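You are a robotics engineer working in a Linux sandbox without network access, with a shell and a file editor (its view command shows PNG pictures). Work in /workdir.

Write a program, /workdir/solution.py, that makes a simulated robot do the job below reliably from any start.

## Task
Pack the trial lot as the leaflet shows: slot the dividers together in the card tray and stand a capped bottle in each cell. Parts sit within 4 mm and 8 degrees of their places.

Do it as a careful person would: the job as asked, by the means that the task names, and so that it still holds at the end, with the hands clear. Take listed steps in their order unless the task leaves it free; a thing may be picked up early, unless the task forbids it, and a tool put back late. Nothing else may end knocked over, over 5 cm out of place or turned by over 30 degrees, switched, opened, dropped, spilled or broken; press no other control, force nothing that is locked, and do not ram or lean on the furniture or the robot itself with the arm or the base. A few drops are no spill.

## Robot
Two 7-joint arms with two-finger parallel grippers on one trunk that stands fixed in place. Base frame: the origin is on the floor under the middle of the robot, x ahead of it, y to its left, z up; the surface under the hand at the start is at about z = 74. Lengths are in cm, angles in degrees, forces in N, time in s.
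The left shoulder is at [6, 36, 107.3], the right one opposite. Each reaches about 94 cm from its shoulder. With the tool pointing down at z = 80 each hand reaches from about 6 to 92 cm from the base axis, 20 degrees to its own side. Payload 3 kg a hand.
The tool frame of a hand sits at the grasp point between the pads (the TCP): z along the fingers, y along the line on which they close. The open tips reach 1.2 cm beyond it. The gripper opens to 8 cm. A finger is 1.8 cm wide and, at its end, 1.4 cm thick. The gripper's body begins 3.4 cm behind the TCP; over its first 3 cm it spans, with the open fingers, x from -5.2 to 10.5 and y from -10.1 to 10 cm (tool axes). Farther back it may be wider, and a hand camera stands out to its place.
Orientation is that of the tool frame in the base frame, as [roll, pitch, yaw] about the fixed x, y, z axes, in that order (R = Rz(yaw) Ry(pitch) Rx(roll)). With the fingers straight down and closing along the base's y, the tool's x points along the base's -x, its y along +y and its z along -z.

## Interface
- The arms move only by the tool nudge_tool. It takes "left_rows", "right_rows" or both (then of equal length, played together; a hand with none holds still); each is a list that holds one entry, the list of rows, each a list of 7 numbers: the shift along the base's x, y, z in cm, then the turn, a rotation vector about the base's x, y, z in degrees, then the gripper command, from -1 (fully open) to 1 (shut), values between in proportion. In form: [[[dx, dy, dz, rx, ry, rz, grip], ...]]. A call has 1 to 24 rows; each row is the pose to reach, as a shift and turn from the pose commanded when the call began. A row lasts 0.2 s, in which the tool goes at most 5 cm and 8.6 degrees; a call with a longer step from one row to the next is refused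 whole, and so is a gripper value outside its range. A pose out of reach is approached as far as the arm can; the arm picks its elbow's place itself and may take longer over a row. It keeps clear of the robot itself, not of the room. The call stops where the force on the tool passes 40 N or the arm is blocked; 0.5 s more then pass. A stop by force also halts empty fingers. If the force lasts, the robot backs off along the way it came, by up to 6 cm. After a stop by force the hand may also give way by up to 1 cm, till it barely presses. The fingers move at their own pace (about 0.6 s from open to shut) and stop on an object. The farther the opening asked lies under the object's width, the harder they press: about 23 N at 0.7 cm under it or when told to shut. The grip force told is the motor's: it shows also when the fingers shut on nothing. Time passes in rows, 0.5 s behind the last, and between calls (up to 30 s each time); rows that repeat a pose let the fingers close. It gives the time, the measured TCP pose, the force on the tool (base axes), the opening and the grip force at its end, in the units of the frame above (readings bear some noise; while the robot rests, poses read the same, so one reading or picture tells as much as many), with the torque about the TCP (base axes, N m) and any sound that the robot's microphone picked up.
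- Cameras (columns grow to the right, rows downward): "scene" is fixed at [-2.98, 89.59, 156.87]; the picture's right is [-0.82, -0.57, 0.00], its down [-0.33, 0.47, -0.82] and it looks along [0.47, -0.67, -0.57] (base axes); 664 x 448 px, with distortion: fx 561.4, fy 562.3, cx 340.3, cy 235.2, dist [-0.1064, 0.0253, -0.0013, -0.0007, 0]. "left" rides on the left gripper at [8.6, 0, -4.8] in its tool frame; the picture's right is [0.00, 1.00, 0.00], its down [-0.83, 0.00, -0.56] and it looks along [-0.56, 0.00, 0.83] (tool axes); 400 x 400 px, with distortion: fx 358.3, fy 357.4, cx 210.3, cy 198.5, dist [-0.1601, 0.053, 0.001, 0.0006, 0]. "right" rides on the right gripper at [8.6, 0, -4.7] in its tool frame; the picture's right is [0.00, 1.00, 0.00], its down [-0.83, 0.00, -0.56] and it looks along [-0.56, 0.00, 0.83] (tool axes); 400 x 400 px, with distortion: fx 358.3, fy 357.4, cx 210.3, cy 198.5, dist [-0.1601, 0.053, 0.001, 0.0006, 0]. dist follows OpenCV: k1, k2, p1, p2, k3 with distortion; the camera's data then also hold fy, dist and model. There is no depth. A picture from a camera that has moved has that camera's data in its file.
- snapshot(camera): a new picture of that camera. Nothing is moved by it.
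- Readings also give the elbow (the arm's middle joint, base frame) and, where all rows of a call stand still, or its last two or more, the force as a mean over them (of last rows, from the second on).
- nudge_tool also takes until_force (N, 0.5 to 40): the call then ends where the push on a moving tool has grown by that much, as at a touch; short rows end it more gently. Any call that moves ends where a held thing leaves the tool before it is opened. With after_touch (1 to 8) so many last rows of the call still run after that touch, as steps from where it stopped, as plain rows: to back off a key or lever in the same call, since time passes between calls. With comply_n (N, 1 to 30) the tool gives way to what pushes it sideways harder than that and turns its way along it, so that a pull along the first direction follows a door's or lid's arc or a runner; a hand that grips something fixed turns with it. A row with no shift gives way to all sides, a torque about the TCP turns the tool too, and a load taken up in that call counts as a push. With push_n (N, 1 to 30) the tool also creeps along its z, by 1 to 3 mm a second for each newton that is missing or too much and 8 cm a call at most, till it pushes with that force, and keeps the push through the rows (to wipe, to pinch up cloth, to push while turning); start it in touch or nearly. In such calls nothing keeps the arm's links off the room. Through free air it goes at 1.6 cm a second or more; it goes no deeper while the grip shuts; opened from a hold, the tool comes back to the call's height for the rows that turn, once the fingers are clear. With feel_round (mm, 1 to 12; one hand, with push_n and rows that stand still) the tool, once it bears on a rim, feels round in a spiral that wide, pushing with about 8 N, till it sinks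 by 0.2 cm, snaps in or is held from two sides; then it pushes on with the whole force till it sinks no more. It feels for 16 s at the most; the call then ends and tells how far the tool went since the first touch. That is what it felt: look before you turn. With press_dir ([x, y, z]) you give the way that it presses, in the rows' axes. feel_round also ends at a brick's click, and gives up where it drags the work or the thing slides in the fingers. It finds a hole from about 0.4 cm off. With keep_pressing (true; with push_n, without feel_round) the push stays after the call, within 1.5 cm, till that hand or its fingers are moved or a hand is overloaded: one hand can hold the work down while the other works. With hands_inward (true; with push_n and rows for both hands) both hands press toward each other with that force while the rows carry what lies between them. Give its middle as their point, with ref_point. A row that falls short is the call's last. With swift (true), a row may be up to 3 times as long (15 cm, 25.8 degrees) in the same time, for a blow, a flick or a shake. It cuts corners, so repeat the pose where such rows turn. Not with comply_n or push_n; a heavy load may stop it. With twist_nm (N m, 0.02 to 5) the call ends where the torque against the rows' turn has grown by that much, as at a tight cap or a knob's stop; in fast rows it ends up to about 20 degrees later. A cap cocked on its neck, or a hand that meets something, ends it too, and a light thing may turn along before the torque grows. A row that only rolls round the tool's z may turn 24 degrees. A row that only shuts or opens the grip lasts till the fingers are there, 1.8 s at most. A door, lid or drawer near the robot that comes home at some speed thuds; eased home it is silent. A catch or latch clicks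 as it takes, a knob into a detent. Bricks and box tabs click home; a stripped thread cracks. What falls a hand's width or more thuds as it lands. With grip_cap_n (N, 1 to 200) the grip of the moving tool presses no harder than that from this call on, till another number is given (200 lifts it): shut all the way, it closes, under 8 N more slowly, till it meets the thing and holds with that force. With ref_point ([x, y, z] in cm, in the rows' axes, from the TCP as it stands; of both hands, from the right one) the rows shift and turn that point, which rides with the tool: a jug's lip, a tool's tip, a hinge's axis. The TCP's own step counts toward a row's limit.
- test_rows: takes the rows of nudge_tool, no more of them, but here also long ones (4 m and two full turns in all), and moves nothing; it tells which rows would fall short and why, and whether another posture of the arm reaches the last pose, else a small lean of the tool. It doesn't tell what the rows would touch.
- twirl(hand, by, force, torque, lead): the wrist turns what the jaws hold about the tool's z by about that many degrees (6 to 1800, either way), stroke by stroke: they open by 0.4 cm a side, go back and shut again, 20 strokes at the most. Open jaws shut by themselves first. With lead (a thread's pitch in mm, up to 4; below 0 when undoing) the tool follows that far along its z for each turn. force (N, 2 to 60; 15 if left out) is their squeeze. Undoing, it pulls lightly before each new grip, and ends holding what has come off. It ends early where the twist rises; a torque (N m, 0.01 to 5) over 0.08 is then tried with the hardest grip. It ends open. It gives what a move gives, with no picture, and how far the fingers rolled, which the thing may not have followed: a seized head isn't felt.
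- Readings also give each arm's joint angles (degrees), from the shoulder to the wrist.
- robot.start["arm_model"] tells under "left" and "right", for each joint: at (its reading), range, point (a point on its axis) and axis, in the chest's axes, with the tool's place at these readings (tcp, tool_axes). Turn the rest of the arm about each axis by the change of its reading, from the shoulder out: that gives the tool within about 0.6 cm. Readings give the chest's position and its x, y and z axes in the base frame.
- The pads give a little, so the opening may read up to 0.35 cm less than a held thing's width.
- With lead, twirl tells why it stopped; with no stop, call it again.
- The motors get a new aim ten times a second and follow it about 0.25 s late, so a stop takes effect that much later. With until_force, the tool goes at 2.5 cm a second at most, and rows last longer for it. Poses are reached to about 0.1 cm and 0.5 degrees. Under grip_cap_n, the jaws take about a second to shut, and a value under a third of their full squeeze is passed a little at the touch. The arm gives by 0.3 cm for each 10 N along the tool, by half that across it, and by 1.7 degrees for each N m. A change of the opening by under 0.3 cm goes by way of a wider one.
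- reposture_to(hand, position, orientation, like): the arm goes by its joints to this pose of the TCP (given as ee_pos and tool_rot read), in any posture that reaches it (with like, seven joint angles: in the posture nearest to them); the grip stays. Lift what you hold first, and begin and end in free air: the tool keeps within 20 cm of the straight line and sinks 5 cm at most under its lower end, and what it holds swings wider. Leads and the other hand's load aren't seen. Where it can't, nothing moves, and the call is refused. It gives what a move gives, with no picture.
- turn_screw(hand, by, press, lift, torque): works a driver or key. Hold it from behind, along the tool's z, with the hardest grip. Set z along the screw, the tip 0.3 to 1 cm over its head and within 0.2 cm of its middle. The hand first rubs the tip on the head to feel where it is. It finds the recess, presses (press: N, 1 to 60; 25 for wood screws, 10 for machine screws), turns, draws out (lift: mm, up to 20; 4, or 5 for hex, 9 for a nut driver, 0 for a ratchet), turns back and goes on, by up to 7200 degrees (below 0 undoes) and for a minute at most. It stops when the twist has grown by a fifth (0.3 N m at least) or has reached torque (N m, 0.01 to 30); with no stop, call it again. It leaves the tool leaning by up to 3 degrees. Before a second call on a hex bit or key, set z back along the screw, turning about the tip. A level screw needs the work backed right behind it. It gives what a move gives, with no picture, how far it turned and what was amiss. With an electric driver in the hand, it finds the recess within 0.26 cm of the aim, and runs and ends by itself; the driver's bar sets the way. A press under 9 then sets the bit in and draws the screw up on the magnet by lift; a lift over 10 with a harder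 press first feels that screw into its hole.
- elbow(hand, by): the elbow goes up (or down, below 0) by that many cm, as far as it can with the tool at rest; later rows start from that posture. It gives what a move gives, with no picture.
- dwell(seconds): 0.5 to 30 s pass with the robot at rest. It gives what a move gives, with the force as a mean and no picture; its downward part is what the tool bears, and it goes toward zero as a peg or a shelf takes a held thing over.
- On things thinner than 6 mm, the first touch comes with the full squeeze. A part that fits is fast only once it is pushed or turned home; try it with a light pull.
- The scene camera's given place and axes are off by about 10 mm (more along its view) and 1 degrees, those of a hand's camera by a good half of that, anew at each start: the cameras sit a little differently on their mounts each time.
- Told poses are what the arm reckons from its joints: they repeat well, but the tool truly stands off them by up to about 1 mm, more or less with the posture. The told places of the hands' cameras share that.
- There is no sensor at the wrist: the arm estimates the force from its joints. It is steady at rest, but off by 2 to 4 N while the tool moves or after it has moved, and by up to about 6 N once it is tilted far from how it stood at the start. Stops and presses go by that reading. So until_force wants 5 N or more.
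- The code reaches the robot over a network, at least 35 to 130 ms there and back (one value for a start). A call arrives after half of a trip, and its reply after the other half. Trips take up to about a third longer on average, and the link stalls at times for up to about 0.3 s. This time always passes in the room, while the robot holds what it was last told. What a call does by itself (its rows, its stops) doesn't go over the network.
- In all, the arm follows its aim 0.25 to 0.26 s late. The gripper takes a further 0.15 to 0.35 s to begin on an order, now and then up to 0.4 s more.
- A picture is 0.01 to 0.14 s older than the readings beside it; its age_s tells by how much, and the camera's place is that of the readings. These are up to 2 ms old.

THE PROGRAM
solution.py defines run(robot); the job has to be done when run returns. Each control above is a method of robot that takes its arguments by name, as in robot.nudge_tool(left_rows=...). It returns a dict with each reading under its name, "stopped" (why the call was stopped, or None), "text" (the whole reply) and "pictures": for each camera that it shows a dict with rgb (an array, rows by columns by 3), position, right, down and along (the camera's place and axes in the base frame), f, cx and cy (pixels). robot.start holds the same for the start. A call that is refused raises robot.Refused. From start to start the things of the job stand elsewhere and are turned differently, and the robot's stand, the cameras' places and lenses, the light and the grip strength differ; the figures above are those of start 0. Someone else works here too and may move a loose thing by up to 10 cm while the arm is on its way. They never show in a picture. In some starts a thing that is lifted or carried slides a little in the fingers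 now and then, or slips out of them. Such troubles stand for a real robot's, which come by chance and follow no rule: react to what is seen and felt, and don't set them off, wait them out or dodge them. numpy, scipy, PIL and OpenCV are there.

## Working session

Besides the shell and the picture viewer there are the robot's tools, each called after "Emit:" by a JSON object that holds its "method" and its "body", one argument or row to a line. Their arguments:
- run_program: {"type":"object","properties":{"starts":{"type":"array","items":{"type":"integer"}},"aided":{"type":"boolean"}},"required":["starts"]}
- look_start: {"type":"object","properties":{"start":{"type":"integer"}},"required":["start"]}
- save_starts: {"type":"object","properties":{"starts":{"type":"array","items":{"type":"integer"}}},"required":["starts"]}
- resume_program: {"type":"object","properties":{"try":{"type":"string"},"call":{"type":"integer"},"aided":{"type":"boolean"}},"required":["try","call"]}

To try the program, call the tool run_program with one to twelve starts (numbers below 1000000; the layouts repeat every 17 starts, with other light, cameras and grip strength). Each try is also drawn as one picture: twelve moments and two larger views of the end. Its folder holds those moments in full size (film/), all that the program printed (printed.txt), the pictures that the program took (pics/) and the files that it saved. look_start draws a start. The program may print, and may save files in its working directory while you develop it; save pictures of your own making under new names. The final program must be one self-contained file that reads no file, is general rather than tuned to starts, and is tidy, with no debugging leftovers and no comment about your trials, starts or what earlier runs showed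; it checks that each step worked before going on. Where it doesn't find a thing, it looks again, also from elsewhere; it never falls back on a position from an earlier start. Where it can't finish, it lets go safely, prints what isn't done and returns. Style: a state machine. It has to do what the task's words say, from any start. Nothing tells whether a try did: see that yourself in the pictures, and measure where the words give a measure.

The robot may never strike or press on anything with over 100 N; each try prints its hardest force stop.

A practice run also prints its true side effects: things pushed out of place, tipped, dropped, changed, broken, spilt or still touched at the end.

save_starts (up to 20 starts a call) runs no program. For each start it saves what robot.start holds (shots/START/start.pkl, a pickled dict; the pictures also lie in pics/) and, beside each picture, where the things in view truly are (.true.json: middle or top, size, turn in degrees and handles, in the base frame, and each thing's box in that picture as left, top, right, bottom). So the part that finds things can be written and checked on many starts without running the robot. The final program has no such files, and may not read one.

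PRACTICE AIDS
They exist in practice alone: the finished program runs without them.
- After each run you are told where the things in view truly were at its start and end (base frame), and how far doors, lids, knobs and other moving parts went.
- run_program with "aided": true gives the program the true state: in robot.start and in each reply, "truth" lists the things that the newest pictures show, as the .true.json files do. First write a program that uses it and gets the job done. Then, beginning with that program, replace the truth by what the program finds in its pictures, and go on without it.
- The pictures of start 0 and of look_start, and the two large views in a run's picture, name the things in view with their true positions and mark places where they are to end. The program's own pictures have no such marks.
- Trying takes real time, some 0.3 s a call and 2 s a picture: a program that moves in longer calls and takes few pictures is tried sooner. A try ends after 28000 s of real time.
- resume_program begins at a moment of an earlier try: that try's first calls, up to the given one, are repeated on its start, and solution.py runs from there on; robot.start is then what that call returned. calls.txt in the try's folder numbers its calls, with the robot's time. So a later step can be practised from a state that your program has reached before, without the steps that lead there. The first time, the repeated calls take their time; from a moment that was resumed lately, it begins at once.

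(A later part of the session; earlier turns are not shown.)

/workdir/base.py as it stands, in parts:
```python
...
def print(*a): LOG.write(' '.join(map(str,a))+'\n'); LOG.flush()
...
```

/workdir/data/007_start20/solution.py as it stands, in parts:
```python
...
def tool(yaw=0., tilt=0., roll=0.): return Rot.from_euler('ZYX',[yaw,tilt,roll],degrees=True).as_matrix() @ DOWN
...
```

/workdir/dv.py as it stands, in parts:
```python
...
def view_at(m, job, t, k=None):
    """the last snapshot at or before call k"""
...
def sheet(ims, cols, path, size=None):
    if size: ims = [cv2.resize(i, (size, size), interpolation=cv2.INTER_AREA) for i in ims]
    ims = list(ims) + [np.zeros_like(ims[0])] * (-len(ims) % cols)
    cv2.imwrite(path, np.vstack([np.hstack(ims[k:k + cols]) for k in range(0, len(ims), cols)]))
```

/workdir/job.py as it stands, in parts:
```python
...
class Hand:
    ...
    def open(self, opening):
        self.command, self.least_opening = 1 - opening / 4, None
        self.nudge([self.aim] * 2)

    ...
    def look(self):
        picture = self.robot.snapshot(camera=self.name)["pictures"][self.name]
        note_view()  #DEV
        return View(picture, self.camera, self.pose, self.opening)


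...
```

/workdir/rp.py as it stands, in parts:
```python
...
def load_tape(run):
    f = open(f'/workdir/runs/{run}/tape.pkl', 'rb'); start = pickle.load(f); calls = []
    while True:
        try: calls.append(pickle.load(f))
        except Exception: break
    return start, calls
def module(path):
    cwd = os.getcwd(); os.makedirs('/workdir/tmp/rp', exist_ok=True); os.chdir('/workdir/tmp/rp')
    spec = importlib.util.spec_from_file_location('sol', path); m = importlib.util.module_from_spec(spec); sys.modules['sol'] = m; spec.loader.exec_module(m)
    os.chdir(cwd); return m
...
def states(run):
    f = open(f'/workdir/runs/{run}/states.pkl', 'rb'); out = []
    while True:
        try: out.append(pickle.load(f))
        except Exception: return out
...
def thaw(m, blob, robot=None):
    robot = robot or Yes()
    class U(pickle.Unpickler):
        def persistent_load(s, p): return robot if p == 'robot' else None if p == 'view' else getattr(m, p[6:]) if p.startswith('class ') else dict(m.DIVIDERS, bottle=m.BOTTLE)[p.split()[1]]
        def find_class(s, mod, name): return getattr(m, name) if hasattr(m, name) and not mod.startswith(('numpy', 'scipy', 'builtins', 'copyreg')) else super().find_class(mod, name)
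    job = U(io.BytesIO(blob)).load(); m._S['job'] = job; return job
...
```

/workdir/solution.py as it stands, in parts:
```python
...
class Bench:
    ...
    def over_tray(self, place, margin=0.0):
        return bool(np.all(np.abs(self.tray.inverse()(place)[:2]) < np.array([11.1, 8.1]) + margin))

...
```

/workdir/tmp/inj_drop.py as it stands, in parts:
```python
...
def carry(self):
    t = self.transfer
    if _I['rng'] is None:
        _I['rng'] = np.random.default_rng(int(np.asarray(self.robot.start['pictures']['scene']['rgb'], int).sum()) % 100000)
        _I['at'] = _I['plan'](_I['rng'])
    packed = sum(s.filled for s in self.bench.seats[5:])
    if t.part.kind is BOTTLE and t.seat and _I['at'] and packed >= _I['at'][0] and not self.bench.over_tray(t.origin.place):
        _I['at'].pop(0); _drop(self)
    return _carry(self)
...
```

Emit:
{"method": "run_program", "body": {
  "starts": [4,5,6,7,8,9,10,11,12,13,15,16],
  "aided": true
}}

```text
start 4: the program ran to its end; ended at 559 s after 363 calls; force stops 0; side effects: none; picture: runs/014_start4/film.png
truly, at the start (base frame, cm): card tray middle [51.7, 0.5, 77.4], turned -120.0 degrees; short divider middle [34.2, 28.3, 77.7], turned -83.0 degrees; short divider middle [37.8, 28.8, 77.7], turned -83.0 degrees; short divider middle [41.3, 29.2, 77.7], turned -83.0 degrees; long divider middle [44.9, 29.7, 77.7], turned -83.0 degrees; long divider middle [48.5, 30.1, 77.7], turned -83.0 degrees; capped bottle middle [43.9, -25.2, 78.4], turned -134.0 degrees; capped bottle middle [33.8, -35.2, 78.4], turned -71.0 degrees; capped bottle middle [32.0, -12.5, 78.4], turned 161.0 degrees; capped bottle middle [62.4, -32.1, 78.4], turned 61.0 degrees; capped bottle middle [34.2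, -25.9, 78.4], turned -169.0 degrees; capped bottle middle [53.8, -18.4, 78.6], turned 9.0 degrees; capped bottle middle [63.9, -47.3, 78.4], turned 134.0 degrees; capped bottle middle [54.9, -40.0, 78.4], turned -111.0 degrees; capped bottle middle [35.2, -44.0, 78.4], turned -55.0 degrees; capped bottle middle [81.3, -32.8, 78.4], turned -161.0 degrees
truly, at the end (base frame, cm): card tray middle [51.7, 0.5, 77.4], turned -120.0 degrees; short divider middle [49.1, -4.0, 77.5], turned 150.0 degrees; short divider middle [51.8, 0.5, 77.5], turned -31.0 degrees; short divider middle [54.4, 5.0, 77.5], turned -30.0 degrees; long divider middle [49.5, 1.9, 77.5], turned -120.0 degrees; long divider middle [54.0, -0.8, 77.5], turned -121.0 degrees; capped bottle middle [40.8, -55.2, 78.4], turned -88.0 degrees; capped bottle middle [43.9, -25.2, 78.4], turned -134.0 degrees; capped bottle middle [33.8, -35.2, 78.4], turned -71.0 degrees; capped bottle middle [32.0, -12.5, 78.4], turned 161.0 degrees; capped bottle middle [46.9, 1.3, 82.4], turned 178.0 degrees; capped bottle middle [34.2, -25.9, 78.4], turned -169.0 degrees; capped bottle middle [53.8, -18.4, 78.6], turned 9.0 degrees; capped bottle middle [54.6, 8.2, 82.4], turned 114.0 degrees; capped bottle middle [52.8, -7.5, 82.4], turned -69.0 degrees; capped bottle middle [35.2, -44.0, 78.4], turned -55.0 degrees
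The five dividers and twelve bottles are in the tray.

start 5: the program ran to its end; ended at 717 s after 458 calls; force stops 0; side effects: none; picture: runs/014_start5/film.png
truly, at the start (base frame, cm): card tray middle [58.9, 5.7, 77.4], turned -95.0 degrees; short divider middle [61.1, 32.9, 77.7], turned -61.0 degrees; short divider middle [64.3, 34.6, 77.7], turned -61.0 degrees; short divider middle [67.4, 36.4, 77.7], turned -61.0 degrees; long divider middle [70.6, 38.2, 77.7], turned -61.0 degrees; long divider middle [73.7, 39.9, 77.7], turned -61.0 degrees; capped bottle middle [48.9, -36.8, 78.4], turned -27.0 degrees; capped bottle middle [49.7, -16.7, 78.4], turned 157.0 degrees; capped bottle middle [42.1, -8.5, 78.4], turned 75.0 degrees; capped bottle middle [40.7, 1.3, 78.4], turned -104.0 degrees; capped bottle middle [66.6, -28.3, 78.4], turned 52.0 degrees; capped bottle middle [57.6, -33.9, 78.4], turned -9.0 degrees; capped bottle middle [73.7, 5.5, 78.5], turned -34.0 degrees; capped bottle middle [48.7, -46.7, 78.4], turned 163.0 degrees; capped bottle middle [86.4, -30.3, 78.4], turned 41.0 degrees; capped bottle middle [44.3, -25.2, 78.4], turned 37.0 degrees
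truly, at the end (base frame, cm): card tray middle [59.2, 5.7, 77.4], turned -94.0 degrees; short divider middle [59.6, 11.0, 77.5], turned -3.0 degrees; short divider middle [59.2, 5.7, 77.5], turned -4.0 degrees; short divider middle [58.8, 0.5, 77.5], turned -3.0 degrees; long divider middle [56.6, 5.9, 77.5], turned -94.0 degrees; long divider middle [61.8, 5.6, 77.5], turned -94.0 degrees; capped bottle middle [53.5, 2.1, 82.4], turned -2.0 degrees; capped bottle middle [59.4, 8.4, 79.0], turned 157.0 degrees; capped bottle middle [42.1, -8.5, 78.4], turned 75.0 degrees; capped bottle middle [55.5, 12.1, 82.8], turned -107.0 degrees; capped bottle middle [60.3, -21.6, 76.4], turned 44.0 degrees; capped bottle middle [63.7, -2.6, 79.0], turned -8.0 degrees; capped bottle middle [59.8, 13.5, 79.0], turned -35.0 degrees; capped bottle middle [64.2, 24.6, 76.3], turned 128.0 degrees; capped bottle middle [64.7, 8.0, 79.0], turned 64.0 degrees; capped bottle middle [80.9, 10.2, 76.3], turned 41.0 degrees
The five dividers and twelve bottles are in the tray.

start 6: the program ran to its end; ended at 631 s after 401 calls; force stops 0; side effects: none; picture: runs/014_start6/film.png
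truly, at the start (base frame, cm): card tray middle [47.8, 17.7, 77.4], turned 172.0 degrees; short divider middle [53.9, 42.4, 77.7], turned -86.0 degrees; short divider middle [57.4, 42.7, 77.7], turned -86.0 degrees; short divider middle [61.0, 43.0, 77.7], turned -86.0 degrees; long divider middle [64.6, 43.2, 77.7], turned -86.0 degrees; long divider middle [68.2, 43.5, 77.7], turned -86.0 degrees; capped bottle middle [40.7, -32.1, 78.4], turned 20.0 degrees; capped bottle middle [36.6, 0.9, 78.4], turned -50.0 degrees; capped bottle middle [49.4, -35.5, 78.4], turned 62.0 degrees; capped bottle middle [45.9, -11.8, 78.4], turned 68.0 degrees; capped bottle middle [47.3, -22.0, 78.4], turned 179.0 degrees; capped bottle middle [40.6, -23.7, 78.4], turned 78.0 degrees; capped bottle middle [57.8, -37.9, 78.4], turned 58.0 degrees; capped bottle middle [56.2, -24.8, 78.4], turned -81.0 degrees; capped bottle middle [62.5, -14.1, 78.4], turned -26.0 degrees; capped bottle middle [72.3, 6.5, 78.4], turned -144.0 degrees
truly, at the end (base frame, cm): card tray middle [48.2, 17.7, 77.4], turned 172.0 degrees; short divider middle [43.1, 18.4, 77.5], turned -98.0 degrees; short divider middle [48.3, 17.7, 77.5], turned -99.0 degrees; short divider middle [53.5, 16.9, 77.5], turned -99.0 degrees; long divider middle [48.7, 20.3, 77.5], turned -8.0 degrees; long divider middle [47.9, 15.1, 77.5], turned -8.0 degrees; capped bottle middle [40.7, -32.1, 78.4], turned 20.0 degrees; capped bottle middle [36.6, 0.9, 78.4], turned -50.0 degrees; capped bottle middle [46.6, 23.3, 79.0], turned 62.0 degrees; capped bottle middle [46.9, 23.7, 87.8], turned 68.0 degrees; capped bottle middle [10.5, 17.8, 6.9], turned -51.0 degrees; capped bottle middle [52.3, 17.4, 82.5], turned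 64.0 degrees; capped bottle middle [44.6, 16.1, 84.8], turned -81.0 degrees; capped bottle middle [62.5, -14.1, 78.4], turned -26.0 degrees; capped bottle middle [72.3, 6.5, 78.4], turned -144.0 degrees; capped bottle middle [56.9, 21.8, 79.0], turned -54.0 degrees
The five dividers and twelve bottles are in the tray.

start 7: the program ran to its end; ended at 791 s after 522 calls; force stops 0; side effects: none; picture: runs/014_start7/film.png
truly, at the start (base frame, cm): card tray middle [57.0, 3.4, 77.4], turned 91.0 degrees; short divider middle [44.2, 25.1, 77.7], turned -65.0 degrees; short divider middle [47.5, 26.6, 77.7], turned -65.0 degrees; short divider middle [50.7, 28.1, 77.7], turned -65.0 degrees; long divider middle [54.0, 29.6, 77.7], turned -65.0 degrees; long divider middle [57.3, 31.1, 77.7], turned -65.0 degrees; capped bottle middle [38.0, 6.9, 78.4], turned -28.0 degrees; capped bottle middle [50.0, -31.2, 78.4], turned -99.0 degrees; capped bottle middle [41.2, -23.0, 78.4], turned -96.0 degrees; capped bottle middle [41.6, -6.8, 78.6], turned 180.0 degrees; capped bottle middle [56.0, -19.4, 78.4], turned 176.0 degrees; capped bottle middle [61.4, -39.1, 78.4], turned 114.0 degrees; capped bottle middle [48.0, -21.1, 78.4], turned -97.0 degrees; capped bottle middle [40.0, -35.8, 78.4], turned 39.0 degrees; capped bottle middle [70.2, -20.4, 78.4], turned -94.0 degrees; capped bottle middle [46.0, -47.1, 78.4], turned -55.0 degrees
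truly, at the end (base frame, cm): card tray middle [57.4, 3.3, 77.4], turned 91.0 degrees; short divider middle [57.5, -1.8, 77.5], turned 2.0 degrees; short divider middle [57.4, 3.4, 77.5], turned 1.0 degrees; short divider middle [57.3, 8.7, 77.5], turned 0.0 degrees; long divider middle [54.8, 3.3, 77.5], turned -89.0 degrees; long divider middle [60.1, 3.5, 77.5], turned -89.0 degrees; capped bottle middle [53.1, 1.9, 82.9], turned -46.0 degrees; capped bottle middle [57.5, 0.7, 79.0], turned -76.0 degrees; capped bottle middle [43.7, -6.5, 76.6], turned -90.0 degrees; capped bottle middle [57.3, 11.2, 79.0], turned -157.0 degrees; capped bottle middle [62.5, 11.4, 79.0], turned 176.0 degrees; capped bottle middle [62.7, -4.4, 79.0], turned 135.0 degrees; capped bottle middle [48.8, -20.9, 76.4], turned -173.0 degrees; capped bottle middle [53.5, -5.3, 82.7], turned -118.0 degrees; capped bottle middle [62.6, 6.2, 79.0], turned -94.0 degrees; capped bottle middle [53.4, 8.0, 83.2], turned -29.0 degrees
The five dividers and twelve bottles are in the tray.

start 8: the program ran to its end; ended at 675 s after 439 calls; force stops 0; side effects: lot bottle4 on the floor; picture: runs/014_start8/film.png
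truly, at the start (base frame, cm): card tray middle [60.8, 9.5, 77.4], turned -113.0 degrees; short divider middle [51.5, 33.8, 77.7], turned -57.0 degrees; short divider middle [54.5, 35.8, 77.7], turned -57.0 degrees; long divider middle [57.5, 37.7, 77.7], turned -57.0 degrees; long divider middle [60.5, 39.7, 77.7], turned -57.0 degrees; capped bottle middle [40.2, 11.8, 78.4], turned -82.0 degrees; capped bottle middle [45.3, -30.4, 78.4], turned 151.0 degrees; capped bottle middle [61.9, -28.1, 78.4], turned -88.0 degrees; capped bottle middle [48.9, -16.4, 78.4], turned 33.0 degrees; capped bottle middle [59.7, -20.2, 78.4], turned 155.0 degrees; capped bottle middle [51.9, -40.9, 78.4], turned 61.0 degrees; capped bottle middle [56.7, -10.1, 78.6], turned 176.0 degrees; capped bottle middle [42.4, -44.8, 78.4], turned 6.0 degrees; capped bottle middle [70.7, -39.4, 78.4], turned -23.0 degrees; capped bottle middle [76.9, -13.3, 78.4], turned 31.0 degrees; capped bottle middle [69.3, -28.2, 78.4], turned 0.0 degrees
truly, at the end (base frame, cm): card tray middle [60.9, 9.2, 77.4], turned -112.0 degrees; short divider middle [59.0, 4.3, 77.5], turned -21.0 degrees; short divider middle [61.0, 9.1, 77.5], turned -22.0 degrees; short divider middle [62.9, 13.9, 77.5], turned -22.0 degrees; long divider middle [58.5, 10.1, 77.5], turned -112.0 degrees; long divider middle [63.4, 8.1, 77.5], turned -112.0 degrees; capped bottle middle [64.1, 16.5, 79.2], turned -80.0 degrees; capped bottle middle [45.3, -30.4, 78.4], turned 151.0 degrees; capped bottle middle [55.5, 4.7, 82.7], turned 179.0 degrees; capped bottle middle [48.9, -16.4, 78.4], turned 33.0 degrees; capped bottle middle [33.2, -5.6, 2.4], turned 85.0 degrees; capped bottle middle [56.7, 15.5, 82.6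], turned 49.0 degrees; capped bottle middle [68.9, 14.5, 79.0], turned 176.0 degrees; capped bottle middle [42.4, -44.8, 78.4], turned 6.0 degrees; capped bottle middle [63.0, 0.0, 79.0], turned -23.0 degrees; capped bottle middle [65.0, 4.7, 79.0], turned 33.0 degrees
The five dividers and twelve bottles are in the tray.

start 9: the program ran to its end; ended at 681 s after 456 calls; force stops 0; side effects: lot bottle1 on the floor; picture: runs/014_start9/film.png
truly, at the start (base frame, cm): card tray middle [57.1, 11.6, 77.4], turned 89.0 degrees; short divider middle [58.4, 43.9, 77.7], turned -94.0 degrees; short divider middle [62.0, 43.6, 77.7], turned -94.0 degrees; short divider middle [65.6, 43.4, 77.7], turned -94.0 degrees; long divider middle [69.2, 43.2, 77.7], turned -94.0 degrees; long divider middle [72.8, 42.9, 77.7], turned -94.0 degrees; capped bottle middle [42.1, -9.1, 78.4], turned 128.0 degrees; capped bottle middle [43.4, 10.2, 78.5], turned 12.0 degrees; capped bottle middle [50.8, -34.8, 78.4], turned -1.0 degrees; capped bottle middle [81.1, -26.6, 78.4], turned 155.0 degrees; capped bottle middle [71.5, -21.1, 78.4], turned 26.0 degrees; capped bottle middle [42.3, -17.2, 78.4], turned -165.0 degrees; capped bottle middle [75.6, 19.0, 78.4], turned -162.0 degrees; capped bottle middle [51.0, -16.8, 78.4], turned 35.0 degrees; capped bottle middle [67.3, -33.7, 78.4], turned 85.0 degrees; capped bottle middle [78.6, -7.9, 78.4], turned -46.0 degrees
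truly, at the end (base frame, cm): card tray middle [57.5, 11.6, 77.4], turned 89.0 degrees; short divider middle [57.6, 16.9, 77.5], turned -2.0 degrees; short divider middle [57.5, 11.7, 77.5], turned 0.0 degrees; short divider middle [57.5, 6.4, 77.5], turned 0.0 degrees; long divider middle [54.9, 11.7, 77.5], turned -91.0 degrees; long divider middle [60.2, 11.6, 77.5], turned -91.0 degrees; capped bottle middle [57.7, 19.5, 79.0], turned 150.0 degrees; capped bottle middle [103.3, -65.9, 2.4], turned 127.0 degrees; capped bottle middle [57.9, -6.6, 76.5], turned 6.0 degrees; capped bottle middle [62.8, 9.1, 79.0], turned 155.0 degrees; capped bottle middle [62.6, 3.9, 79.0], turned 27.0 degrees; capped bottle middle [42.3, -17.2, 78.4], turned -165.0 degrees; capped bottle middle [62.9, 19.3, 79.0], turned 173.0 degrees; capped bottle middle [52.8, 5.3, 82.5], turned -21.0 degrees; capped bottle middle [57.7, 14.4, 79.0], turned 108.0 degrees; capped bottle middle [62.9, 14.2, 79.0], turned -23.0 degrees
The five dividers and twelve bottles are in the tray.

start 10: the program ran to its end; ended at 643 s after 416 calls; force stops 0; side effects: none; picture: runs/014_start10/film.png
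truly, at the start (base frame, cm): card tray middle [63.0, 6.4, 77.4], turned 93.0 degrees; short divider middle [47.5, 30.8, 77.7], turned -63.0 degrees; short divider middle [50.7, 32.4, 77.7], turned -63.0 degrees; short divider middle [53.9, 34.1, 77.7], turned -63.0 degrees; long divider middle [57.1, 35.7, 77.7], turned -63.0 degrees; long divider middle [60.4, 37.3, 77.7], turned -63.0 degrees; capped bottle middle [40.1, 14.3, 78.4], turned -120.0 degrees; capped bottle middle [55.0, -23.8, 78.4], turned 132.0 degrees; capped bottle middle [45.6, -23.2, 78.4], turned 32.0 degrees; capped bottle middle [77.1, -4.1, 78.4], turned -77.0 degrees; capped bottle middle [65.1, -19.2, 78.4], turned -22.0 degrees; capped bottle middle [48.7, -0.2, 78.6], turned -76.0 degrees; capped bottle middle [54.7, -13.1, 78.5], turned 91.0 degrees; capped bottle middle [89.0, -18.4, 78.4], turned 101.0 degrees; capped bottle middle [64.1, -29.9, 78.4], turned 94.0 degrees; capped bottle middle [44.9, -13.2, 78.4], turned 68.0 degrees
truly, at the end (base frame, cm): card tray middle [63.2, 6.4, 77.4], turned 93.0 degrees; short divider middle [63.5, 1.2, 77.5], turned 3.0 degrees; short divider middle [63.2, 6.4, 77.5], turned 3.0 degrees; short divider middle [62.9, 11.6, 77.5], turned 3.0 degrees; long divider middle [60.5, 6.3, 77.5], turned -87.0 degrees; long divider middle [65.8, 6.6, 77.5], turned -87.0 degrees; capped bottle middle [68.0, 14.6, 79.0], turned -121.0 degrees; capped bottle middle [55.0, -23.8, 78.4], turned 132.0 degrees; capped bottle middle [45.6, -23.2, 78.4], turned 32.0 degrees; capped bottle middle [64.6, 10.0, 82.5], turned -59.0 degrees; capped bottle middle [63.4, 4.9, 83.1], turned -25.0 degrees; capped bottle middle [48.1, 7.8, 76.6], turned 155.0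 degrees; capped bottle middle [63.0, 24.6, 76.4], turned -167.0 degrees; capped bottle middle [81.3, -15.3, 76.4], turned 69.0 degrees; capped bottle middle [57.5, -1.2, 82.4], turned 1.0 degrees; capped bottle middle [44.9, -13.2, 78.4], turned 68.0 degrees
The five dividers and twelve bottles are in the tray.

start 11: the program ran to its end; ended at 501 s after 339 calls; force stops 0; side effects: lot bottle8 on the floor; picture: runs/014_start11/film.png
truly, at the start (base frame, cm): card tray middle [59.8, 17.2, 77.4], turned 15.0 degrees; short divider middle [54.6, 46.7, 77.7], turned -126.0 degrees; short divider middle [57.5, 44.6, 77.7], turned -126.0 degrees; short divider middle [60.4, 42.5, 77.7], turned -126.0 degrees; long divider middle [63.3, 40.3, 77.7], turned -126.0 degrees; long divider middle [66.2, 38.2, 77.7], turned -126.0 degrees; capped bottle middle [79.9, 1.0, 78.4], turned -177.0 degrees; capped bottle middle [62.4, -23.3, 78.4], turned 21.0 degrees; capped bottle middle [44.7, -15.0, 78.4], turned 124.0 degrees; capped bottle middle [58.8, -1.6, 78.6], turned -18.0 degrees; capped bottle middle [48.8, -35.7, 78.4], turned 87.0 degrees; capped bottle middle [47.1, -4.3, 78.4], turned 164.0 degrees; capped bottle middle [60.0, -37.3, 78.4], turned 10.0 degrees; capped bottle middle [77.4, -15.0, 78.4], turned -167.0 degrees; capped bottle middle [85.6, -21.1, 78.4], turned 59.0 degrees; capped bottle middle [67.2, -5.2, 78.6], turned -24.0 degrees
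truly, at the end (base frame, cm): card tray middle [59.9, 17.0, 77.4], turned 15.0 degrees; short divider middle [54.8, 15.7, 77.5], turned 105.0 degrees; short divider middle [59.9, 17.0, 77.5], turned -75.0 degrees; short divider middle [64.9, 18.3, 77.5], turned -75.0 degrees; long divider middle [59.2, 19.6, 77.5], turned -165.0 degrees; long divider middle [60.5, 14.4, 77.5], turned -165.0 degrees; capped bottle middle [57.3, 16.2, 79.0], turned -154.0 degrees; capped bottle middle [62.4, -23.3, 78.4], turned 21.0 degrees; capped bottle middle [52.8, 13.7, 82.4], turned 162.0 degrees; capped bottle middle [66.1, 24.0, 79.0], turned 5.0 degrees; capped bottle middle [48.8, -35.7, 78.4], turned 87.0 degrees; capped bottle middle [56.0, 1.2, 76.6], turned -165.0 degrees; capped bottle middle [60.0, -37.3, 78.4], turned 10.0 degrees; capped bottle middle [77.4, -15.0, 78.4], turned -167.0 degrees; capped bottle middle [47.1, 17.0, 2.4], turned 122.0 degrees; capped bottle middle [67.2, -5.2, 78.6], turned -24.0 degrees
The five dividers and twelve bottles are in the tray.

start 12: the program ran to its end; ended at 615 s after 399 calls; force stops 0; side effects: none; picture: runs/014_start12/film.png
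truly, at the start (base frame, cm): card tray middle [60.2, 6.9, 77.4], turned -177.0 degrees; short divider middle [57.5, 32.8, 77.7], turned -74.0 degrees; short divider middle [61.0, 33.8, 77.7], turned -74.0 degrees; short divider middle [64.5, 34.8, 77.7], turned -74.0 degrees; long divider middle [67.9, 35.7, 77.7], turned -74.0 degrees; long divider middle [71.4, 36.7, 77.7], turned -74.0 degrees; capped bottle middle [49.1, -15.7, 78.4], turned 103.0 degrees; capped bottle middle [53.5, -41.4, 78.4], turned -160.0 degrees; capped bottle middle [42.7, -45.7, 78.4], turned 47.0 degrees; capped bottle middle [58.2, -15.9, 78.4], turned -14.0 degrees; capped bottle middle [67.6, -23.7, 78.4], turned -5.0 degrees; capped bottle middle [51.4, -27.6, 78.4], turned 20.0 degrees; capped bottle middle [86.1, -18.5, 78.4], turned -116.0 degrees; capped bottle middle [61.9, -38.3, 78.4], turned 15.0 degrees; capped bottle middle [40.1, -23.0, 78.4], turned -34.0 degrees; capped bottle middle [76.3, -27.5, 78.4], turned -32.0 degrees
truly, at the end (base frame, cm): card tray middle [60.2, 7.0, 77.4], turned -177.0 degrees; short divider middle [55.0, 6.6, 77.5], turned -89.0 degrees; short divider middle [60.2, 7.0, 77.5], turned -88.0 degrees; short divider middle [65.4, 7.2, 77.5], turned -89.0 degrees; long divider middle [60.1, 9.6, 77.5], turned 3.0 degrees; long divider middle [60.3, 4.3, 77.5], turned 3.0 degrees; capped bottle middle [51.8, 6.0, 82.5], turned 119.0 degrees; capped bottle middle [53.5, -41.4, 78.4], turned -160.0 degrees; capped bottle middle [66.9, 7.2, 83.2], turned 93.0 degrees; capped bottle middle [58.2, -15.9, 78.4], turned -14.0 degrees; capped bottle middle [57.5, 1.4, 79.0], turned -30.0 degrees; capped bottle middle [57.4, 12.2, 79.0],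 turned 21.0 degrees; capped bottle middle [67.9, 12.6, 79.0], turned -96.0 degrees; capped bottle middle [61.9, -38.3, 78.4], turned 15.0 degrees; capped bottle middle [61.3, 8.3, 83.3], turned -68.0 degrees; capped bottle middle [76.3, -27.5, 78.4], turned -32.0 degrees
The five dividers and twelve bottles are in the tray.

start 13: the program ran to its end; ended at 509 s after 353 calls; force stops 0; side effects: lot bottle7 on the floor; picture: runs/014_start13/film.png
truly, at the start (base frame, cm): card tray middle [45.0, -3.3, 77.4], turned -7.0 degrees; short divider middle [41.9, 26.0, 77.7], turned -70.0 degrees; short divider middle [45.3, 27.2, 77.7], turned -70.0 degrees; short divider middle [48.7, 28.5, 77.7], turned -70.0 degrees; long divider middle [52.1, 29.7, 77.7], turned -70.0 degrees; long divider middle [55.4, 31.0, 77.7], turned -70.0 degrees; capped bottle middle [52.6, -17.5, 78.6], turned 150.0 degrees; capped bottle middle [43.5, -17.7, 78.6], turned -90.0 degrees; capped bottle middle [54.7, -33.4, 78.4], turned -147.0 degrees; capped bottle middle [70.4, -29.2, 78.4], turned 133.0 degrees; capped bottle middle [54.1, -45.3, 78.4], turned 159.0 degrees; capped bottle middle [33.2, -25.4, 78.4], turned -1.0 degrees; capped bottle middle [68.3, -5.3, 78.4], turned 68.0 degrees; capped bottle middle [66.9, -46.0, 78.4], turned -8.0 degrees; capped bottle middle [36.7, -34.5, 78.4], turned -15.0 degrees; capped bottle middle [65.8, 3.7, 78.4], turned -12.0 degrees
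truly, at the end (base frame, cm): card tray middle [45.0, -3.2, 77.4], turned -7.0 degrees; short divider middle [39.9, -2.6, 77.5], turned -97.0 degrees; short divider middle [45.1, -3.2, 77.5], turned -96.0 degrees; short divider middle [50.3, -3.8, 77.5], turned -97.0 degrees; long divider middle [45.4, -0.6, 77.5], turned -7.0 degrees; long divider middle [44.8, -5.9, 77.5], turned -7.0 degrees; capped bottle middle [5.0, -19.2, 6.9], turned -53.0 degrees; capped bottle middle [43.5, -17.7, 78.6], turned -90.0 degrees; capped bottle middle [54.7, -33.4, 78.4], turned -147.0 degrees; capped bottle middle [35.9, -2.3, 82.6], turned 128.0 degrees; capped bottle middle [43.9, -6.6, 82.7], turned 145.0 degrees; capped bottle middle [33.2, -25.4, 78.4], turned -1.0 degrees; capped bottle middle [36.7, -34.5, 78.4], turned -15.0 degrees; capped bottle middle [45.7, -30.0, 78.4], turned 145.0 degrees
The five dividers and twelve bottles are in the tray.

start 15: the program ran to its end; ended at 473 s after 316 calls; force stops 0; side effects: none; picture: runs/014_start15/film.png
truly, at the start (base frame, cm): card tray middle [64.0, -10.0, 77.4], turned -90.0 degrees; short divider middle [48.8, 24.6, 77.7], turned -92.0 degrees; short divider middle [52.4, 24.5, 77.7], turned -92.0 degrees; short divider middle [56.0, 24.3, 77.7], turned -92.0 degrees; long divider middle [59.6, 24.2, 77.7], turned -92.0 degrees; long divider middle [63.2, 24.1, 77.7], turned -92.0 degrees; capped bottle middle [50.7, -9.9, 78.6], turned 23.0 degrees; capped bottle middle [49.4, -44.6, 78.4], turned -120.0 degrees; capped bottle middle [53.6, -30.9, 78.4], turned -172.0 degrees; capped bottle middle [79.0, 0.8, 78.5], turned -118.0 degrees; capped bottle middle [46.2,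 -32.5, 78.4], turned 167.0 degrees; capped bottle middle [65.9, -60.6, 78.4], turned -35.0 degrees; capped bottle middle [60.6, -36.9, 78.4], turned -173.0 degrees; capped bottle middle [87.5, -34.9, 78.4], turned -35.0 degrees; capped bottle middle [67.4, -29.1, 78.4], turned -118.0 degrees; capped bottle middle [51.1, -23.7, 78.6], turned -73.0 degrees
truly, at the end (base frame, cm): card tray middle [64.3, -10.1, 77.4], turned -90.0 degrees; short divider middle [64.3, -15.4, 77.5], turned -178.0 degrees; short divider middle [64.3, -10.1, 77.5], turned 0.0 degrees; short divider middle [64.3, -4.9, 77.5], turned 2.0 degrees; long divider middle [61.7, -10.2, 77.5], turned -90.0 degrees; long divider middle [66.9, -10.0, 77.5], turned -90.0 degrees; capped bottle middle [50.7, -9.9, 78.6], turned 23.0 degrees; capped bottle middle [49.4, -44.6, 78.4], turned -120.0 degrees; capped bottle middle [53.6, -30.9, 78.4], turned -172.0 degrees; capped bottle middle [74.2, 25.2, 76.4], turned -65.0 degrees; capped bottle middle [46.2, -32.5, 78.4], turned 167.0 degrees; capped bottle middle [68.0, -7.6, 82.5], turned -58.0 degrees; capped bottle middle [60.6, -36.9, 78.4], turned -173.0 degrees; capped bottle middle [87.5, -34.9, 78.4], turned -35.0 degrees; capped bottle middle [70.8, -16.1, 82.6], turned -18.0 degrees; capped bottle middle [51.1, -23.7, 78.6], turned -73.0 degrees
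The five dividers and twelve bottles are in the tray.

start 16: the program ran to its end; ended at 575 s after 380 calls; force stops 0; side effects: none; picture: runs/014_start16/film.png
truly, at the start (base frame, cm): card tray middle [59.4, 10.9, 77.4], turned -13.0 degrees; short divider middle [49.2, 38.3, 77.7], turned -75.0 degrees; short divider middle [52.7, 39.2, 77.7], turned -75.0 degrees; short divider middle [56.2, 40.2, 77.7], turned -75.0 degrees; long divider middle [59.7, 41.1, 77.7], turned -75.0 degrees; long divider middle [63.1, 42.0, 77.7], turned -75.0 degrees; capped bottle middle [43.8, -25.4, 78.4], turned 120.0 degrees; capped bottle middle [58.8, -28.4, 78.4], turned -130.0 degrees; capped bottle middle [70.3, -34.1, 78.4], turned -15.0 degrees; capped bottle middle [39.0, 7.0, 78.4], turned 38.0 degrees; capped bottle middle [42.8, -40.1, 78.4], turned 144.0 degrees; capped bottle middle [67.4, -15.6, 78.4], turned -154.0 degrees; capped bottle middle [56.2, -9.6, 78.6], turned 162.0 degrees; capped bottle middle [43.4, -16.5, 78.4], turned 134.0 degrees; capped bottle middle [78.0, -31.2, 78.4], turned -78.0 degrees; capped bottle middle [57.8, -19.7, 78.4], turned -26.0 degrees
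truly, at the end (base frame, cm): card tray middle [59.5, 11.2, 77.4], turned -12.0 degrees; short divider middle [54.4, 12.3, 77.5], turned -102.0 degrees; short divider middle [59.4, 11.2, 77.5], turned -103.0 degrees; short divider middle [64.6, 10.2, 77.5], turned -102.0 degrees; long divider middle [58.9, 8.7, 77.5], turned -12.0 degrees; long divider middle [60.0, 13.8, 77.5], turned -12.0 degrees; capped bottle middle [43.8, -25.4, 78.4], turned 120.0 degrees; capped bottle middle [61.0, 7.1, 82.5], turned -154.0 degrees; capped bottle middle [70.3, -34.1, 78.4], turned -15.0 degrees; capped bottle middle [68.4, 14.8, 79.2], turned 45.0 degrees; capped bottle middle [42.8, -40.1, 78.4], turned 144.0 degrees; capped bottle middle [66.3, 11.1, 82.9], turned -171.0 degrees; capped bottle middle [56.2, -9.6, 78.6], turned 162.0 degrees; capped bottle middle [43.4, -16.5, 78.4], turned 134.0 degrees; capped bottle middle [63.1, 15.9, 79.0], turned -76.0 degrees; capped bottle middle [61.0, -9.3, 76.6], turned 0.0 degrees
The five dividers and twelve bottles are in the tray.
```

```bash
cd /workdir && grep -h TRUE runs/014_start4/log.txt | tail -1; for s in 4 5 6 7 8 9 10 11 12 13 15 16; do echo "== $s"; python3 - <<EOF
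import re,ast
L=open('runs/014_start$s/log.txt').read().split('\n')
last=[l for l in L if 'TRUE' in l]; 
t=last[-1][:6] if last else None
for l in L:
    if 'INJECT' in l: print(' ',l)
for l in last:
    if l[:6]==t:
        d=ast.literal_eval(l[l.index('{'):]); print('    ',l[12:l.index('{')],'tilt',d['tilt'])
EOF
done
```

```text
 553.6 TRUE [-8.5  5.3  4.2] {'name': 'capped bottle', 'centre': [42.9, -4.0, 84.8], 'size': [4.7, 4.7, 8.8], 'yaw': 151.0, 'tilt': 27, 'foot_top_z': [79.4, 90.2]}
== 4
   360.9 INJECT drop [-8.5  7.   0. ] [-0.6  0.8  0. ]
   416.8 INJECT drop [ 7.1 -1.1  0. ] [-0.  0.  0.]
   469.7 INJECT drop [-5.7 -3.7  0. ] [-0.1  1.   0. ]
   525.8 INJECT drop [-7.7  5.4  0. ] [-0.  0.  0.]
     [-1.9  4.5  1.9]  tilt 96
     [8.  1.4 1.9]  tilt 70
     [-6.5 -5.1  1.9]  tilt 57
     [-8.5  5.3  4.2]  tilt 27
== 5
   530.9 INJECT drop [3.  3.7 0. ] [0.1 1.  0. ]
   584.5 INJECT drop [-4.3 -7.2  0. ] [0. 0. 0.]
   632.6 INJECT drop [9.  7.1 0. ] [0. 0. 0.]
   681.7 INJECT drop [10.  -3.4  0. ] [0. 0. 0.]
     [-4.1  5.3  1.9]  tilt 67
     [6.  4.  2.2]  tilt 47
     [-27.2  -3.3  -4.1]  tilt 90
     [19.1 -3.7 -4.2]  tilt 90
     [  6.1 -21.5  -4.2]  tilt 90
== 6
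   437.8 INJECT drop [ 2.3 -5.8  0. ] [0. 0. 0.]
   491.8 INJECT drop [7.1 3.6 0. ] [-0.2  1.   0. ]
   545.3 INJECT drop [-0.2  1.1  0. ] [-0.  1.  0.]
   599.2 INJECT drop [3.2 2.2 0. ] [-0.  0.  0.]
     [ 2.2 -5.7  7.2]  tilt 0
     [ 37.4   5.5 -73.6]  tilt 90
     [-4.  -0.3  2. ]  tilt 70
     [3.4 2.2 4.2]  tilt 0
== 7
   605.1 INJECT drop [5.7 3.5 0. ] [0.1 1.  0. ]
   656.0 INJECT drop [-7.2 -2.5  0. ] [0.5 0.8 0. ]
   706.2 INJECT drop [-6.   7.4  0. ] [0.4 0.9 0. ]
   759.6 INJECT drop [-1.1  1.6  0. ] [ 1.  -0.2  0. ]
     [-1.4  4.3  2.4]  tilt 31
     [-9.6 13.9 -4. ]  tilt 90
     [-24.1   9.1  -4.1]  tilt 90
     [-8.6  4.1  2.2]  tilt 91
     [4.7 3.9 2.7]  tilt 52
== 8
   484.3 INJECT drop [1.4 0.  0. ] [-0.  0.  0.]
   537.8 INJECT drop [ 0.6 -1.2  0. ] [0. 0. 0.]
   589.9 INJECT drop [-6.3  5.4  0. ] [-0.2  1.   0. ]
   642.8 INJECT drop [3.9 4.1 0. ] [0.1 1.  0. ]
     [-6.1  3.4  2.2]  tilt 90
     [-24.   20.2 -78.1]  tilt 90
     [4.4 6.3 2. ]  tilt 65
== 9
   512.0 INJECT drop [-9.4  2.4  0. ] [0.1 1.  0. ]
   562.1 INJECT drop [-9.6 -1.8  0. ] [0.4 0.9 0. ]
   613.9 INJECT drop [ 8.9 -0.5  0. ] [0. 0. 0.]
   657.1 INJECT drop [-6.9  5.2  0. ] [ 0.9 -0.5  0. ]
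     [-77.2 -46.4 -78.1]  tilt 90
     [-18.3  -0.5  -4. ]  tilt 96
     [-6.4  4.7  2. ]  tilt 76
== 10
   424.5 INJECT drop [5.1 4.7 0. ] [-0.8  0.6  0. ]
   477.8 INJECT drop [-0.4  0.6  0. ] [-0.1  1.   0. ]
   555.0 INJECT drop [-0.6  1.1  0. ] [-0.1  1.   0. ]
   608.4 INJECT drop [8.  2.1 0. ] [0.2 1.  0. ]
     [ 3.4 -1.7  2. ]  tilt 60
     [-1.6 -0.2  2.5]  tilt 41
     [ 2.2 14.9 -4. ]  tilt 90
     [18.1 -0.9 -4.1]  tilt 92
     [-22.8 -16.9  -4.1]  tilt 90
     [-7.3  6.1  1.9]  tilt 98
== 11
   332.0 INJECT drop [-2.7  0.   0. ] [-0.  0.  0.]
   378.3 INJECT drop [-8.3  2.4  0. ] [-0.7  0.7  0. ]
   424.2 INJECT drop [-5.5 -7.4  0. ] [0.6 0.8 0. ]
   468.7 INJECT drop [-5.9  4.6  0. ] [0.2 1.  0. ]
     [-7.7 -1.5  1.9]  tilt 64
     [ -7.8 -14.4  -4. ]  tilt 90
     [-12.4   3.2 -78.1]  tilt 90
== 12
   422.4 INJECT drop [ 3.5 -0.2  0. ] [0.6 0.8 0. ]
   476.5 INJECT drop [ 9.4 -0.2  0. ] [0. 0. 0.]
   529.1 INJECT drop [-5.6  5.7  0. ] [0.2 1.  0. ]
   582.3 INJECT drop [-3.8 -0.9  0. ] [-0.4  0.9  0. ]
     [-8.5 -0.4  2. ]  tilt 94
     [ 6.7 -0.1  2.7]  tilt 39
     [1.2 1.3 2.8]  tilt 57
== 13
   358.8 INJECT drop [5.3 0.2 0. ] [-0.7  0.8  0. ]
   400.6 INJECT drop [2.7 2.1 0. ] [-0.5  0.9  0. ]
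   442.2 INJECT drop [3.8 2.1 0. ] [-0.  0.  0.]
   483.9 INJECT drop [-0.5 -5.4  0. ] [-0.2  1.   0. ]
     [ 37.9  20.6 -73.6]  tilt 90
     [9.2 0.2 2. ]  tilt 49
     [0.8 3.5 2.2]  tilt 95
     [-21.2  50.1 -78.1]  tilt 90
== 15
   317.6 INJECT drop [ 3.4 -6.6  0. ] [0. 0. 0.]
   359.5 INJECT drop [-1.2  5.   0. ] [-0.1  1.   0. ]
   399.8 INJECT drop [-6.1 -5.2  0. ] [0.2 1.  0. ]
   444.1 INJECT drop [ 4.7 -6.   0. ] [-0.  0.  0.]
     [ 35.2 -10.1  -4.1]  tilt 90
     [ 2.4 -3.7  2. ]  tilt 67
     [-6.1 -6.4  2. ]  tilt 83
== 16
   361.4 INJECT drop [-2.2  6.5  0. ] [0. 1. 0.]
   412.8 INJECT drop [-3.5  6.1  0. ] [0.1 1.  0. ]
   489.6 INJECT drop [-9.4 -0.6  0. ] [-0.  0.  0.]
   543.1 INJECT drop [-7.   0.5  0. ] [0. 0. 0.]
     [-2.4  3.6  2. ]  tilt 59
     [-6.7 -1.4  2.4]  tilt 36
     [-5.7 19.7 -4. ]  tilt 90
```

```bash
cd /workdir && cat > tmp/sh14.py <<'EOF'
import sys; sys.path.insert(0,'/workdir')
import rp, dv, cv2, numpy as np
ims=[]
for s in (4,5,6,7,8,9,10,11,12,13,15,16):
    start,calls=rp.load_tape(f'014_start{s}')
    snaps=[c for c in calls if c[0]=='snapshot']
    c=snaps[-1]; im=np.ascontiguousarray(c[2]['pictures'][c[1]['camera']]['rgb'][...,::-1]); cv2.putText(im,str(s),(5,20),0,0.7,(0,255,255),2); ims.append(im)
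dv.sheet(ims,4,'tmp/sh14.png')
EOF
python3 tmp/sh14.py
```

```text
(no output)
```

View /workdir/tmp/sh14.png

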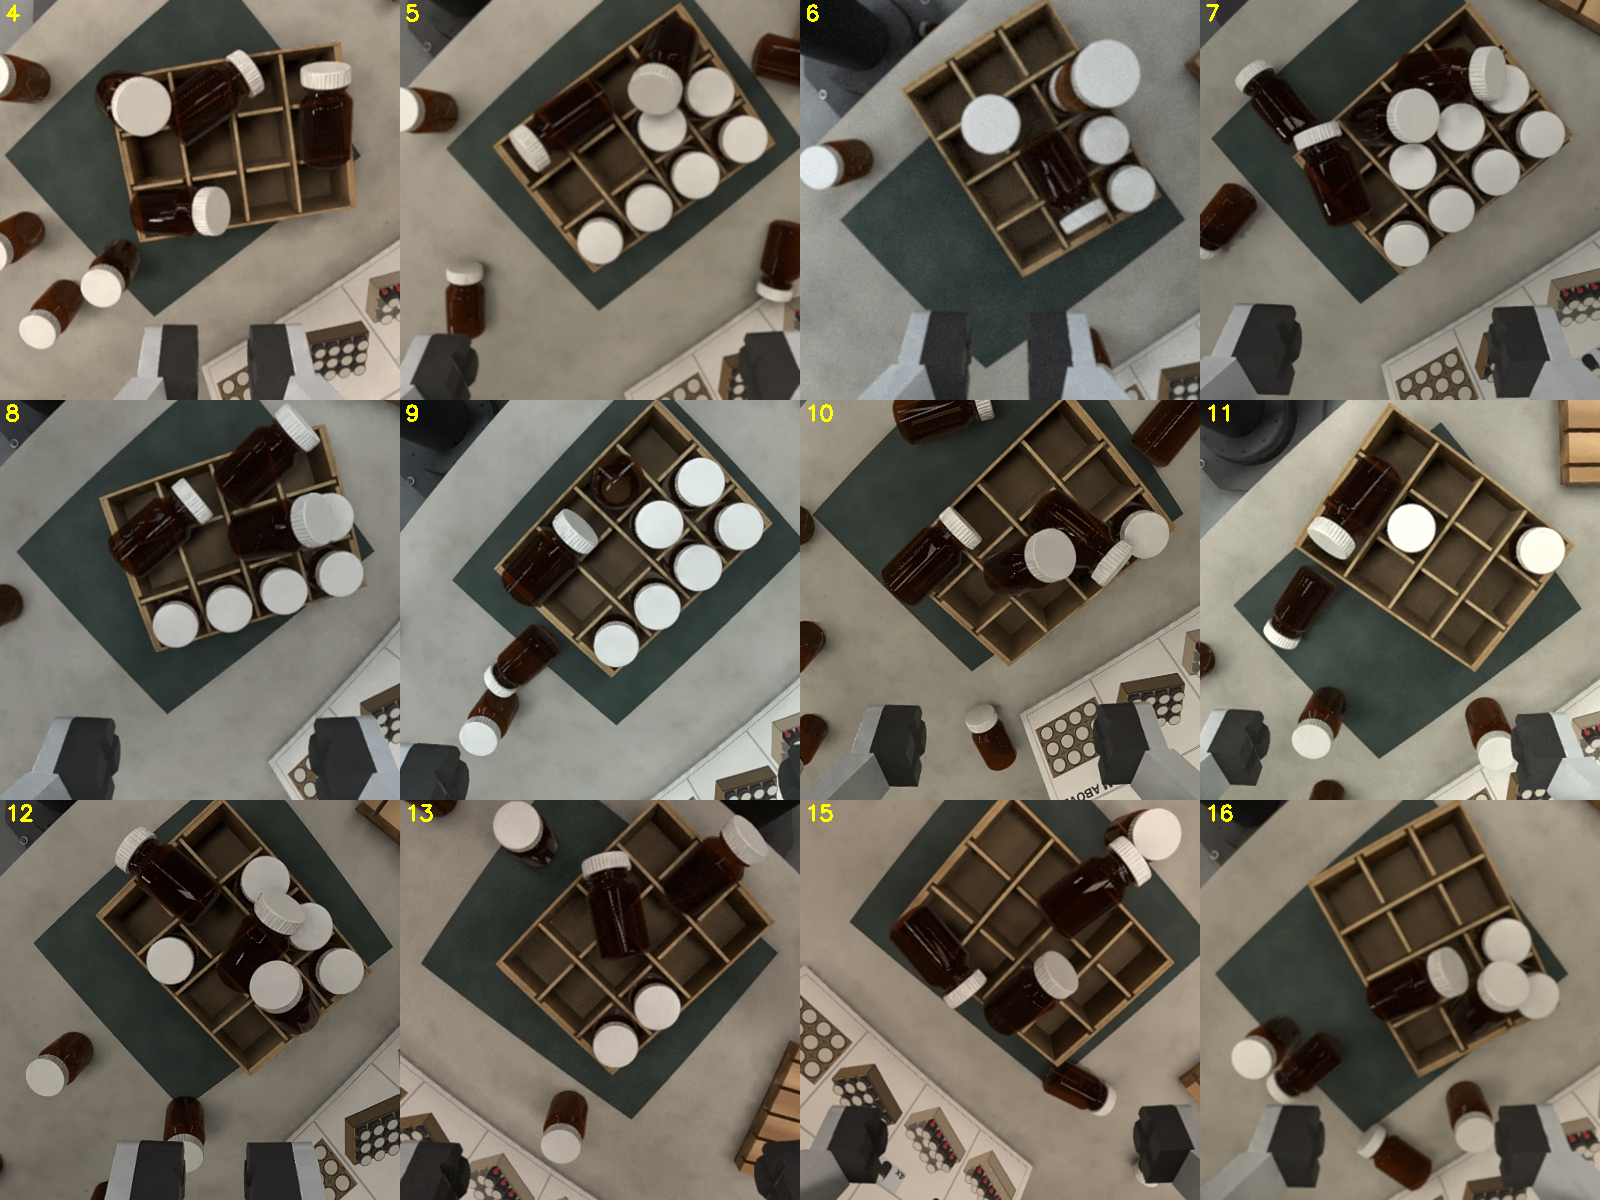

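```bash
cd /workdir && cat > tmp/perch_data.py <<'EOF'
import sys; sys.path.insert(0,'/workdir')
import rp, dv, pickle, numpy as np
m=rp.module('/workdir/solution.py')
out=[]
for s in (4,5,6,7,8,9,10,11,12,13,15,16):
    run=f'014_start{s}'; start,calls=rp.load_tape(run); S=rp.states(run)
    for k,st in enumerate(S):
        if st[2]=='check_tray' and S[k-1][2]=='find_lost':
            nxt=S[k+1]; job=rp.thaw(m,nxt[3]); b=job.bench
            idx=[i for i in range(S[k-1][0],nxt[0]) if calls[i][0]=='snapshot']
            class T: pass
            t=T(); t.calls=calls
            views=[dv.view_at(m,job,t,i+1) for i in idx]
            truth={}
            for i in range(idx[0],nxt[0]):
                r=calls[i][2]
                if isinstance(r,dict):
                    for q in r.get('truth') or []:
                        if 'bottle' in q['name'] and b.over_tray(q['centre'],2) and q['centre'][2]>78.8: truth[tuple(np.round(q['centre']))]=q
            out.append((run,st[1],nxt[3],[(calls[i][1]['camera'],calls[i][2]['pictures'][calls[i][1]['camera']],v.tool.place,v.tool.axes,[c[2] for c in calls[:i] if isinstance(c[2],dict) and 'left_opening' in c[2]][-1][calls[i][1]['camera']+'_opening']) for i,v in zip(idx,views)],list(truth.values())))
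            print(run,st[1],len(views),[(q['centre'],q['tilt']) for q in truth.values() if q['centre'][2]>79.5 or q['tilt']>10])
pickle.dump(out,open('tmp/perch.pkl','wb'))
EOF
python3 tmp/perch_data.py | cut -c1-200; ls -la tmp/perch.pkl
```

```text
014_start4 375.5 5 [([47.8, 0.2, 82.7], 94)]
014_start4 431.4 5 [([47.6, 0.3, 82.7], 94), ([54.6, 8.1, 82.5], 72)]
014_start4 484.4 5 [([46.6, 1.2, 82.4], 96), ([54.6, 8.2, 82.5], 70), ([52.8, -7.5, 82.4], 57)]
014_start4 540.4 5 [([46.9, 1.3, 82.4], 96), ([54.6, 8.2, 82.4], 70), ([52.8, -7.5, 82.4], 57), ([42.9, -4.0, 84.8], 27)]
014_start5 545.4 5 [([54.5, 6.0, 84.8], 0)]
014_start5 598.9 5 [([54.5, 6.0, 84.8], 0)]
014_start5 647.5 5 [([53.5, 2.1, 82.4], 67), ([55.5, 12.2, 82.8], 47)]
014_start5 696.4 5 [([53.5, 2.1, 82.4], 67), ([55.5, 12.1, 82.8], 47)]
014_start6 452.4 5 [([46.9, 23.7, 87.8], 0)]
014_start6 506.6 5 [([46.9, 23.7, 87.8], 0)]
014_start6 559.9 5 [([46.9, 23.7, 87.8], 0), ([48.5, 14.7, 84.8], 0)]
014_start6 614.0 5 [([46.9, 23.7, 87.8], 0), ([52.3, 17.4, 82.5], 70), ([44.6, 16.1, 84.8], 0)]
014_start7 509.7 5 []
014_start7 619.4 5 [([52.9, 6.1, 83.7], 33)]
014_start7 670.2 5 [([53.7, -4.1, 82.6], 93), ([52.9, 6.1, 83.7], 33)]
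014_start7 720.2 5 [([53.8, -4.0, 82.6], 93), ([52.9, 6.1, 83.7], 33)]
014_start7 773.6 5 [([53.1, 1.9, 82.9], 31), ([53.5, -5.3, 82.7], 91), ([53.4, 8.0, 83.2], 52)]
014_start8 498.4 5 []
014_start8 552.4 5 [([55.5, 4.7, 82.7], 90)]
014_start8 604.1 5 [([55.5, 4.7, 82.7], 90)]
014_start8 657.1 5 [([55.5, 4.7, 82.7], 90), ([56.7, 15.5, 82.6], 65)]
014_start9 525.8 5 []
014_start9 576.0 5 [([52.7, 5.3, 82.5], 75)]
014_start9 627.7 5 [([52.8, 5.3, 82.5], 77)]
014_start9 671.2 5 [([52.8, 5.3, 82.5], 76)]
014_start10 361.2 5 []
014_start10 439.1 5 [([64.4, 8.7, 82.4], 70)]
014_start10 492.4 5 [([64.5, 9.8, 82.5], 62), ([63.1, 4.7, 83.2], 41)]
014_start10 569.6 5 [([64.6, 10.1, 82.6], 61), ([63.3, 4.9, 83.1], 41), ([57.5, -1.2, 82.4], 98)]
014_start10 623.2 5 [([64.6, 10.0, 82.5], 60), ([63.4, 4.9, 83.1], 41), ([57.5, -1.2, 82.4], 98)]
014_start11 346.1 5 []
014_start11 392.6 5 []
014_start11 438.3 5 []
014_start11 483.0 5 [([52.8, 13.7, 82.4], 64)]
014_start12 436.7 5 [([61.4, 8.2, 83.4], 58)]
014_start12 490.8 5 [([66.9, 7.2, 83.2], 39), ([61.3, 8.3, 83.3], 57)]
014_start12 543.6 5 [([52.1, 5.8, 82.5], 94), ([66.9, 7.2, 83.2], 39), ([61.3, 8.3, 83.3], 58)]
014_start12 596.6 5 [([51.8, 6.0, 82.5], 94), ([66.9, 7.2, 83.2], 39), ([61.3, 8.3, 83.3], 57)]
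014_start13 372.9 5 []
014_start13 414.7 5 []
014_start13 456.3 5 [([36.0, -2.2, 82.5], 64)]
014_start13 497.9 5 [([35.9, -2.3, 82.6], 49), ([43.9, -6.6, 82.7], 95)]
014_start15 332.1 5 [([68.0, -7.7, 82.5], 71)]
014_start15 374.3 5 [([68.0, -7.7, 82.5], 71)]
014_start15 414.3 5 [([68.0, -7.6, 82.5], 70), ([70.8, -16.1, 82.6], 83)]
014_start15 458.8 5 [([68.0, -7.6, 82.5], 67), ([70.8, -16.1, 82.6], 83)]
014_start16 375.5 5 [([60.7, 6.8, 82.5], 74)]
014_start16 426.9 5 [([60.7, 6.9, 82.6], 50)]
014_start16 503.8 5 [([60.2, 7.1, 82.6], 59), ([65.7, 8.8, 83.0], 26)]
014_start16 557.2 5 [([61.0, 7.1, 82.5], 59), ([66.3, 11.1, 82.9], 36)]
-rw-r--r-- 1 agent agent 122206188 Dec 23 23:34 tmp/perch.pkl
```

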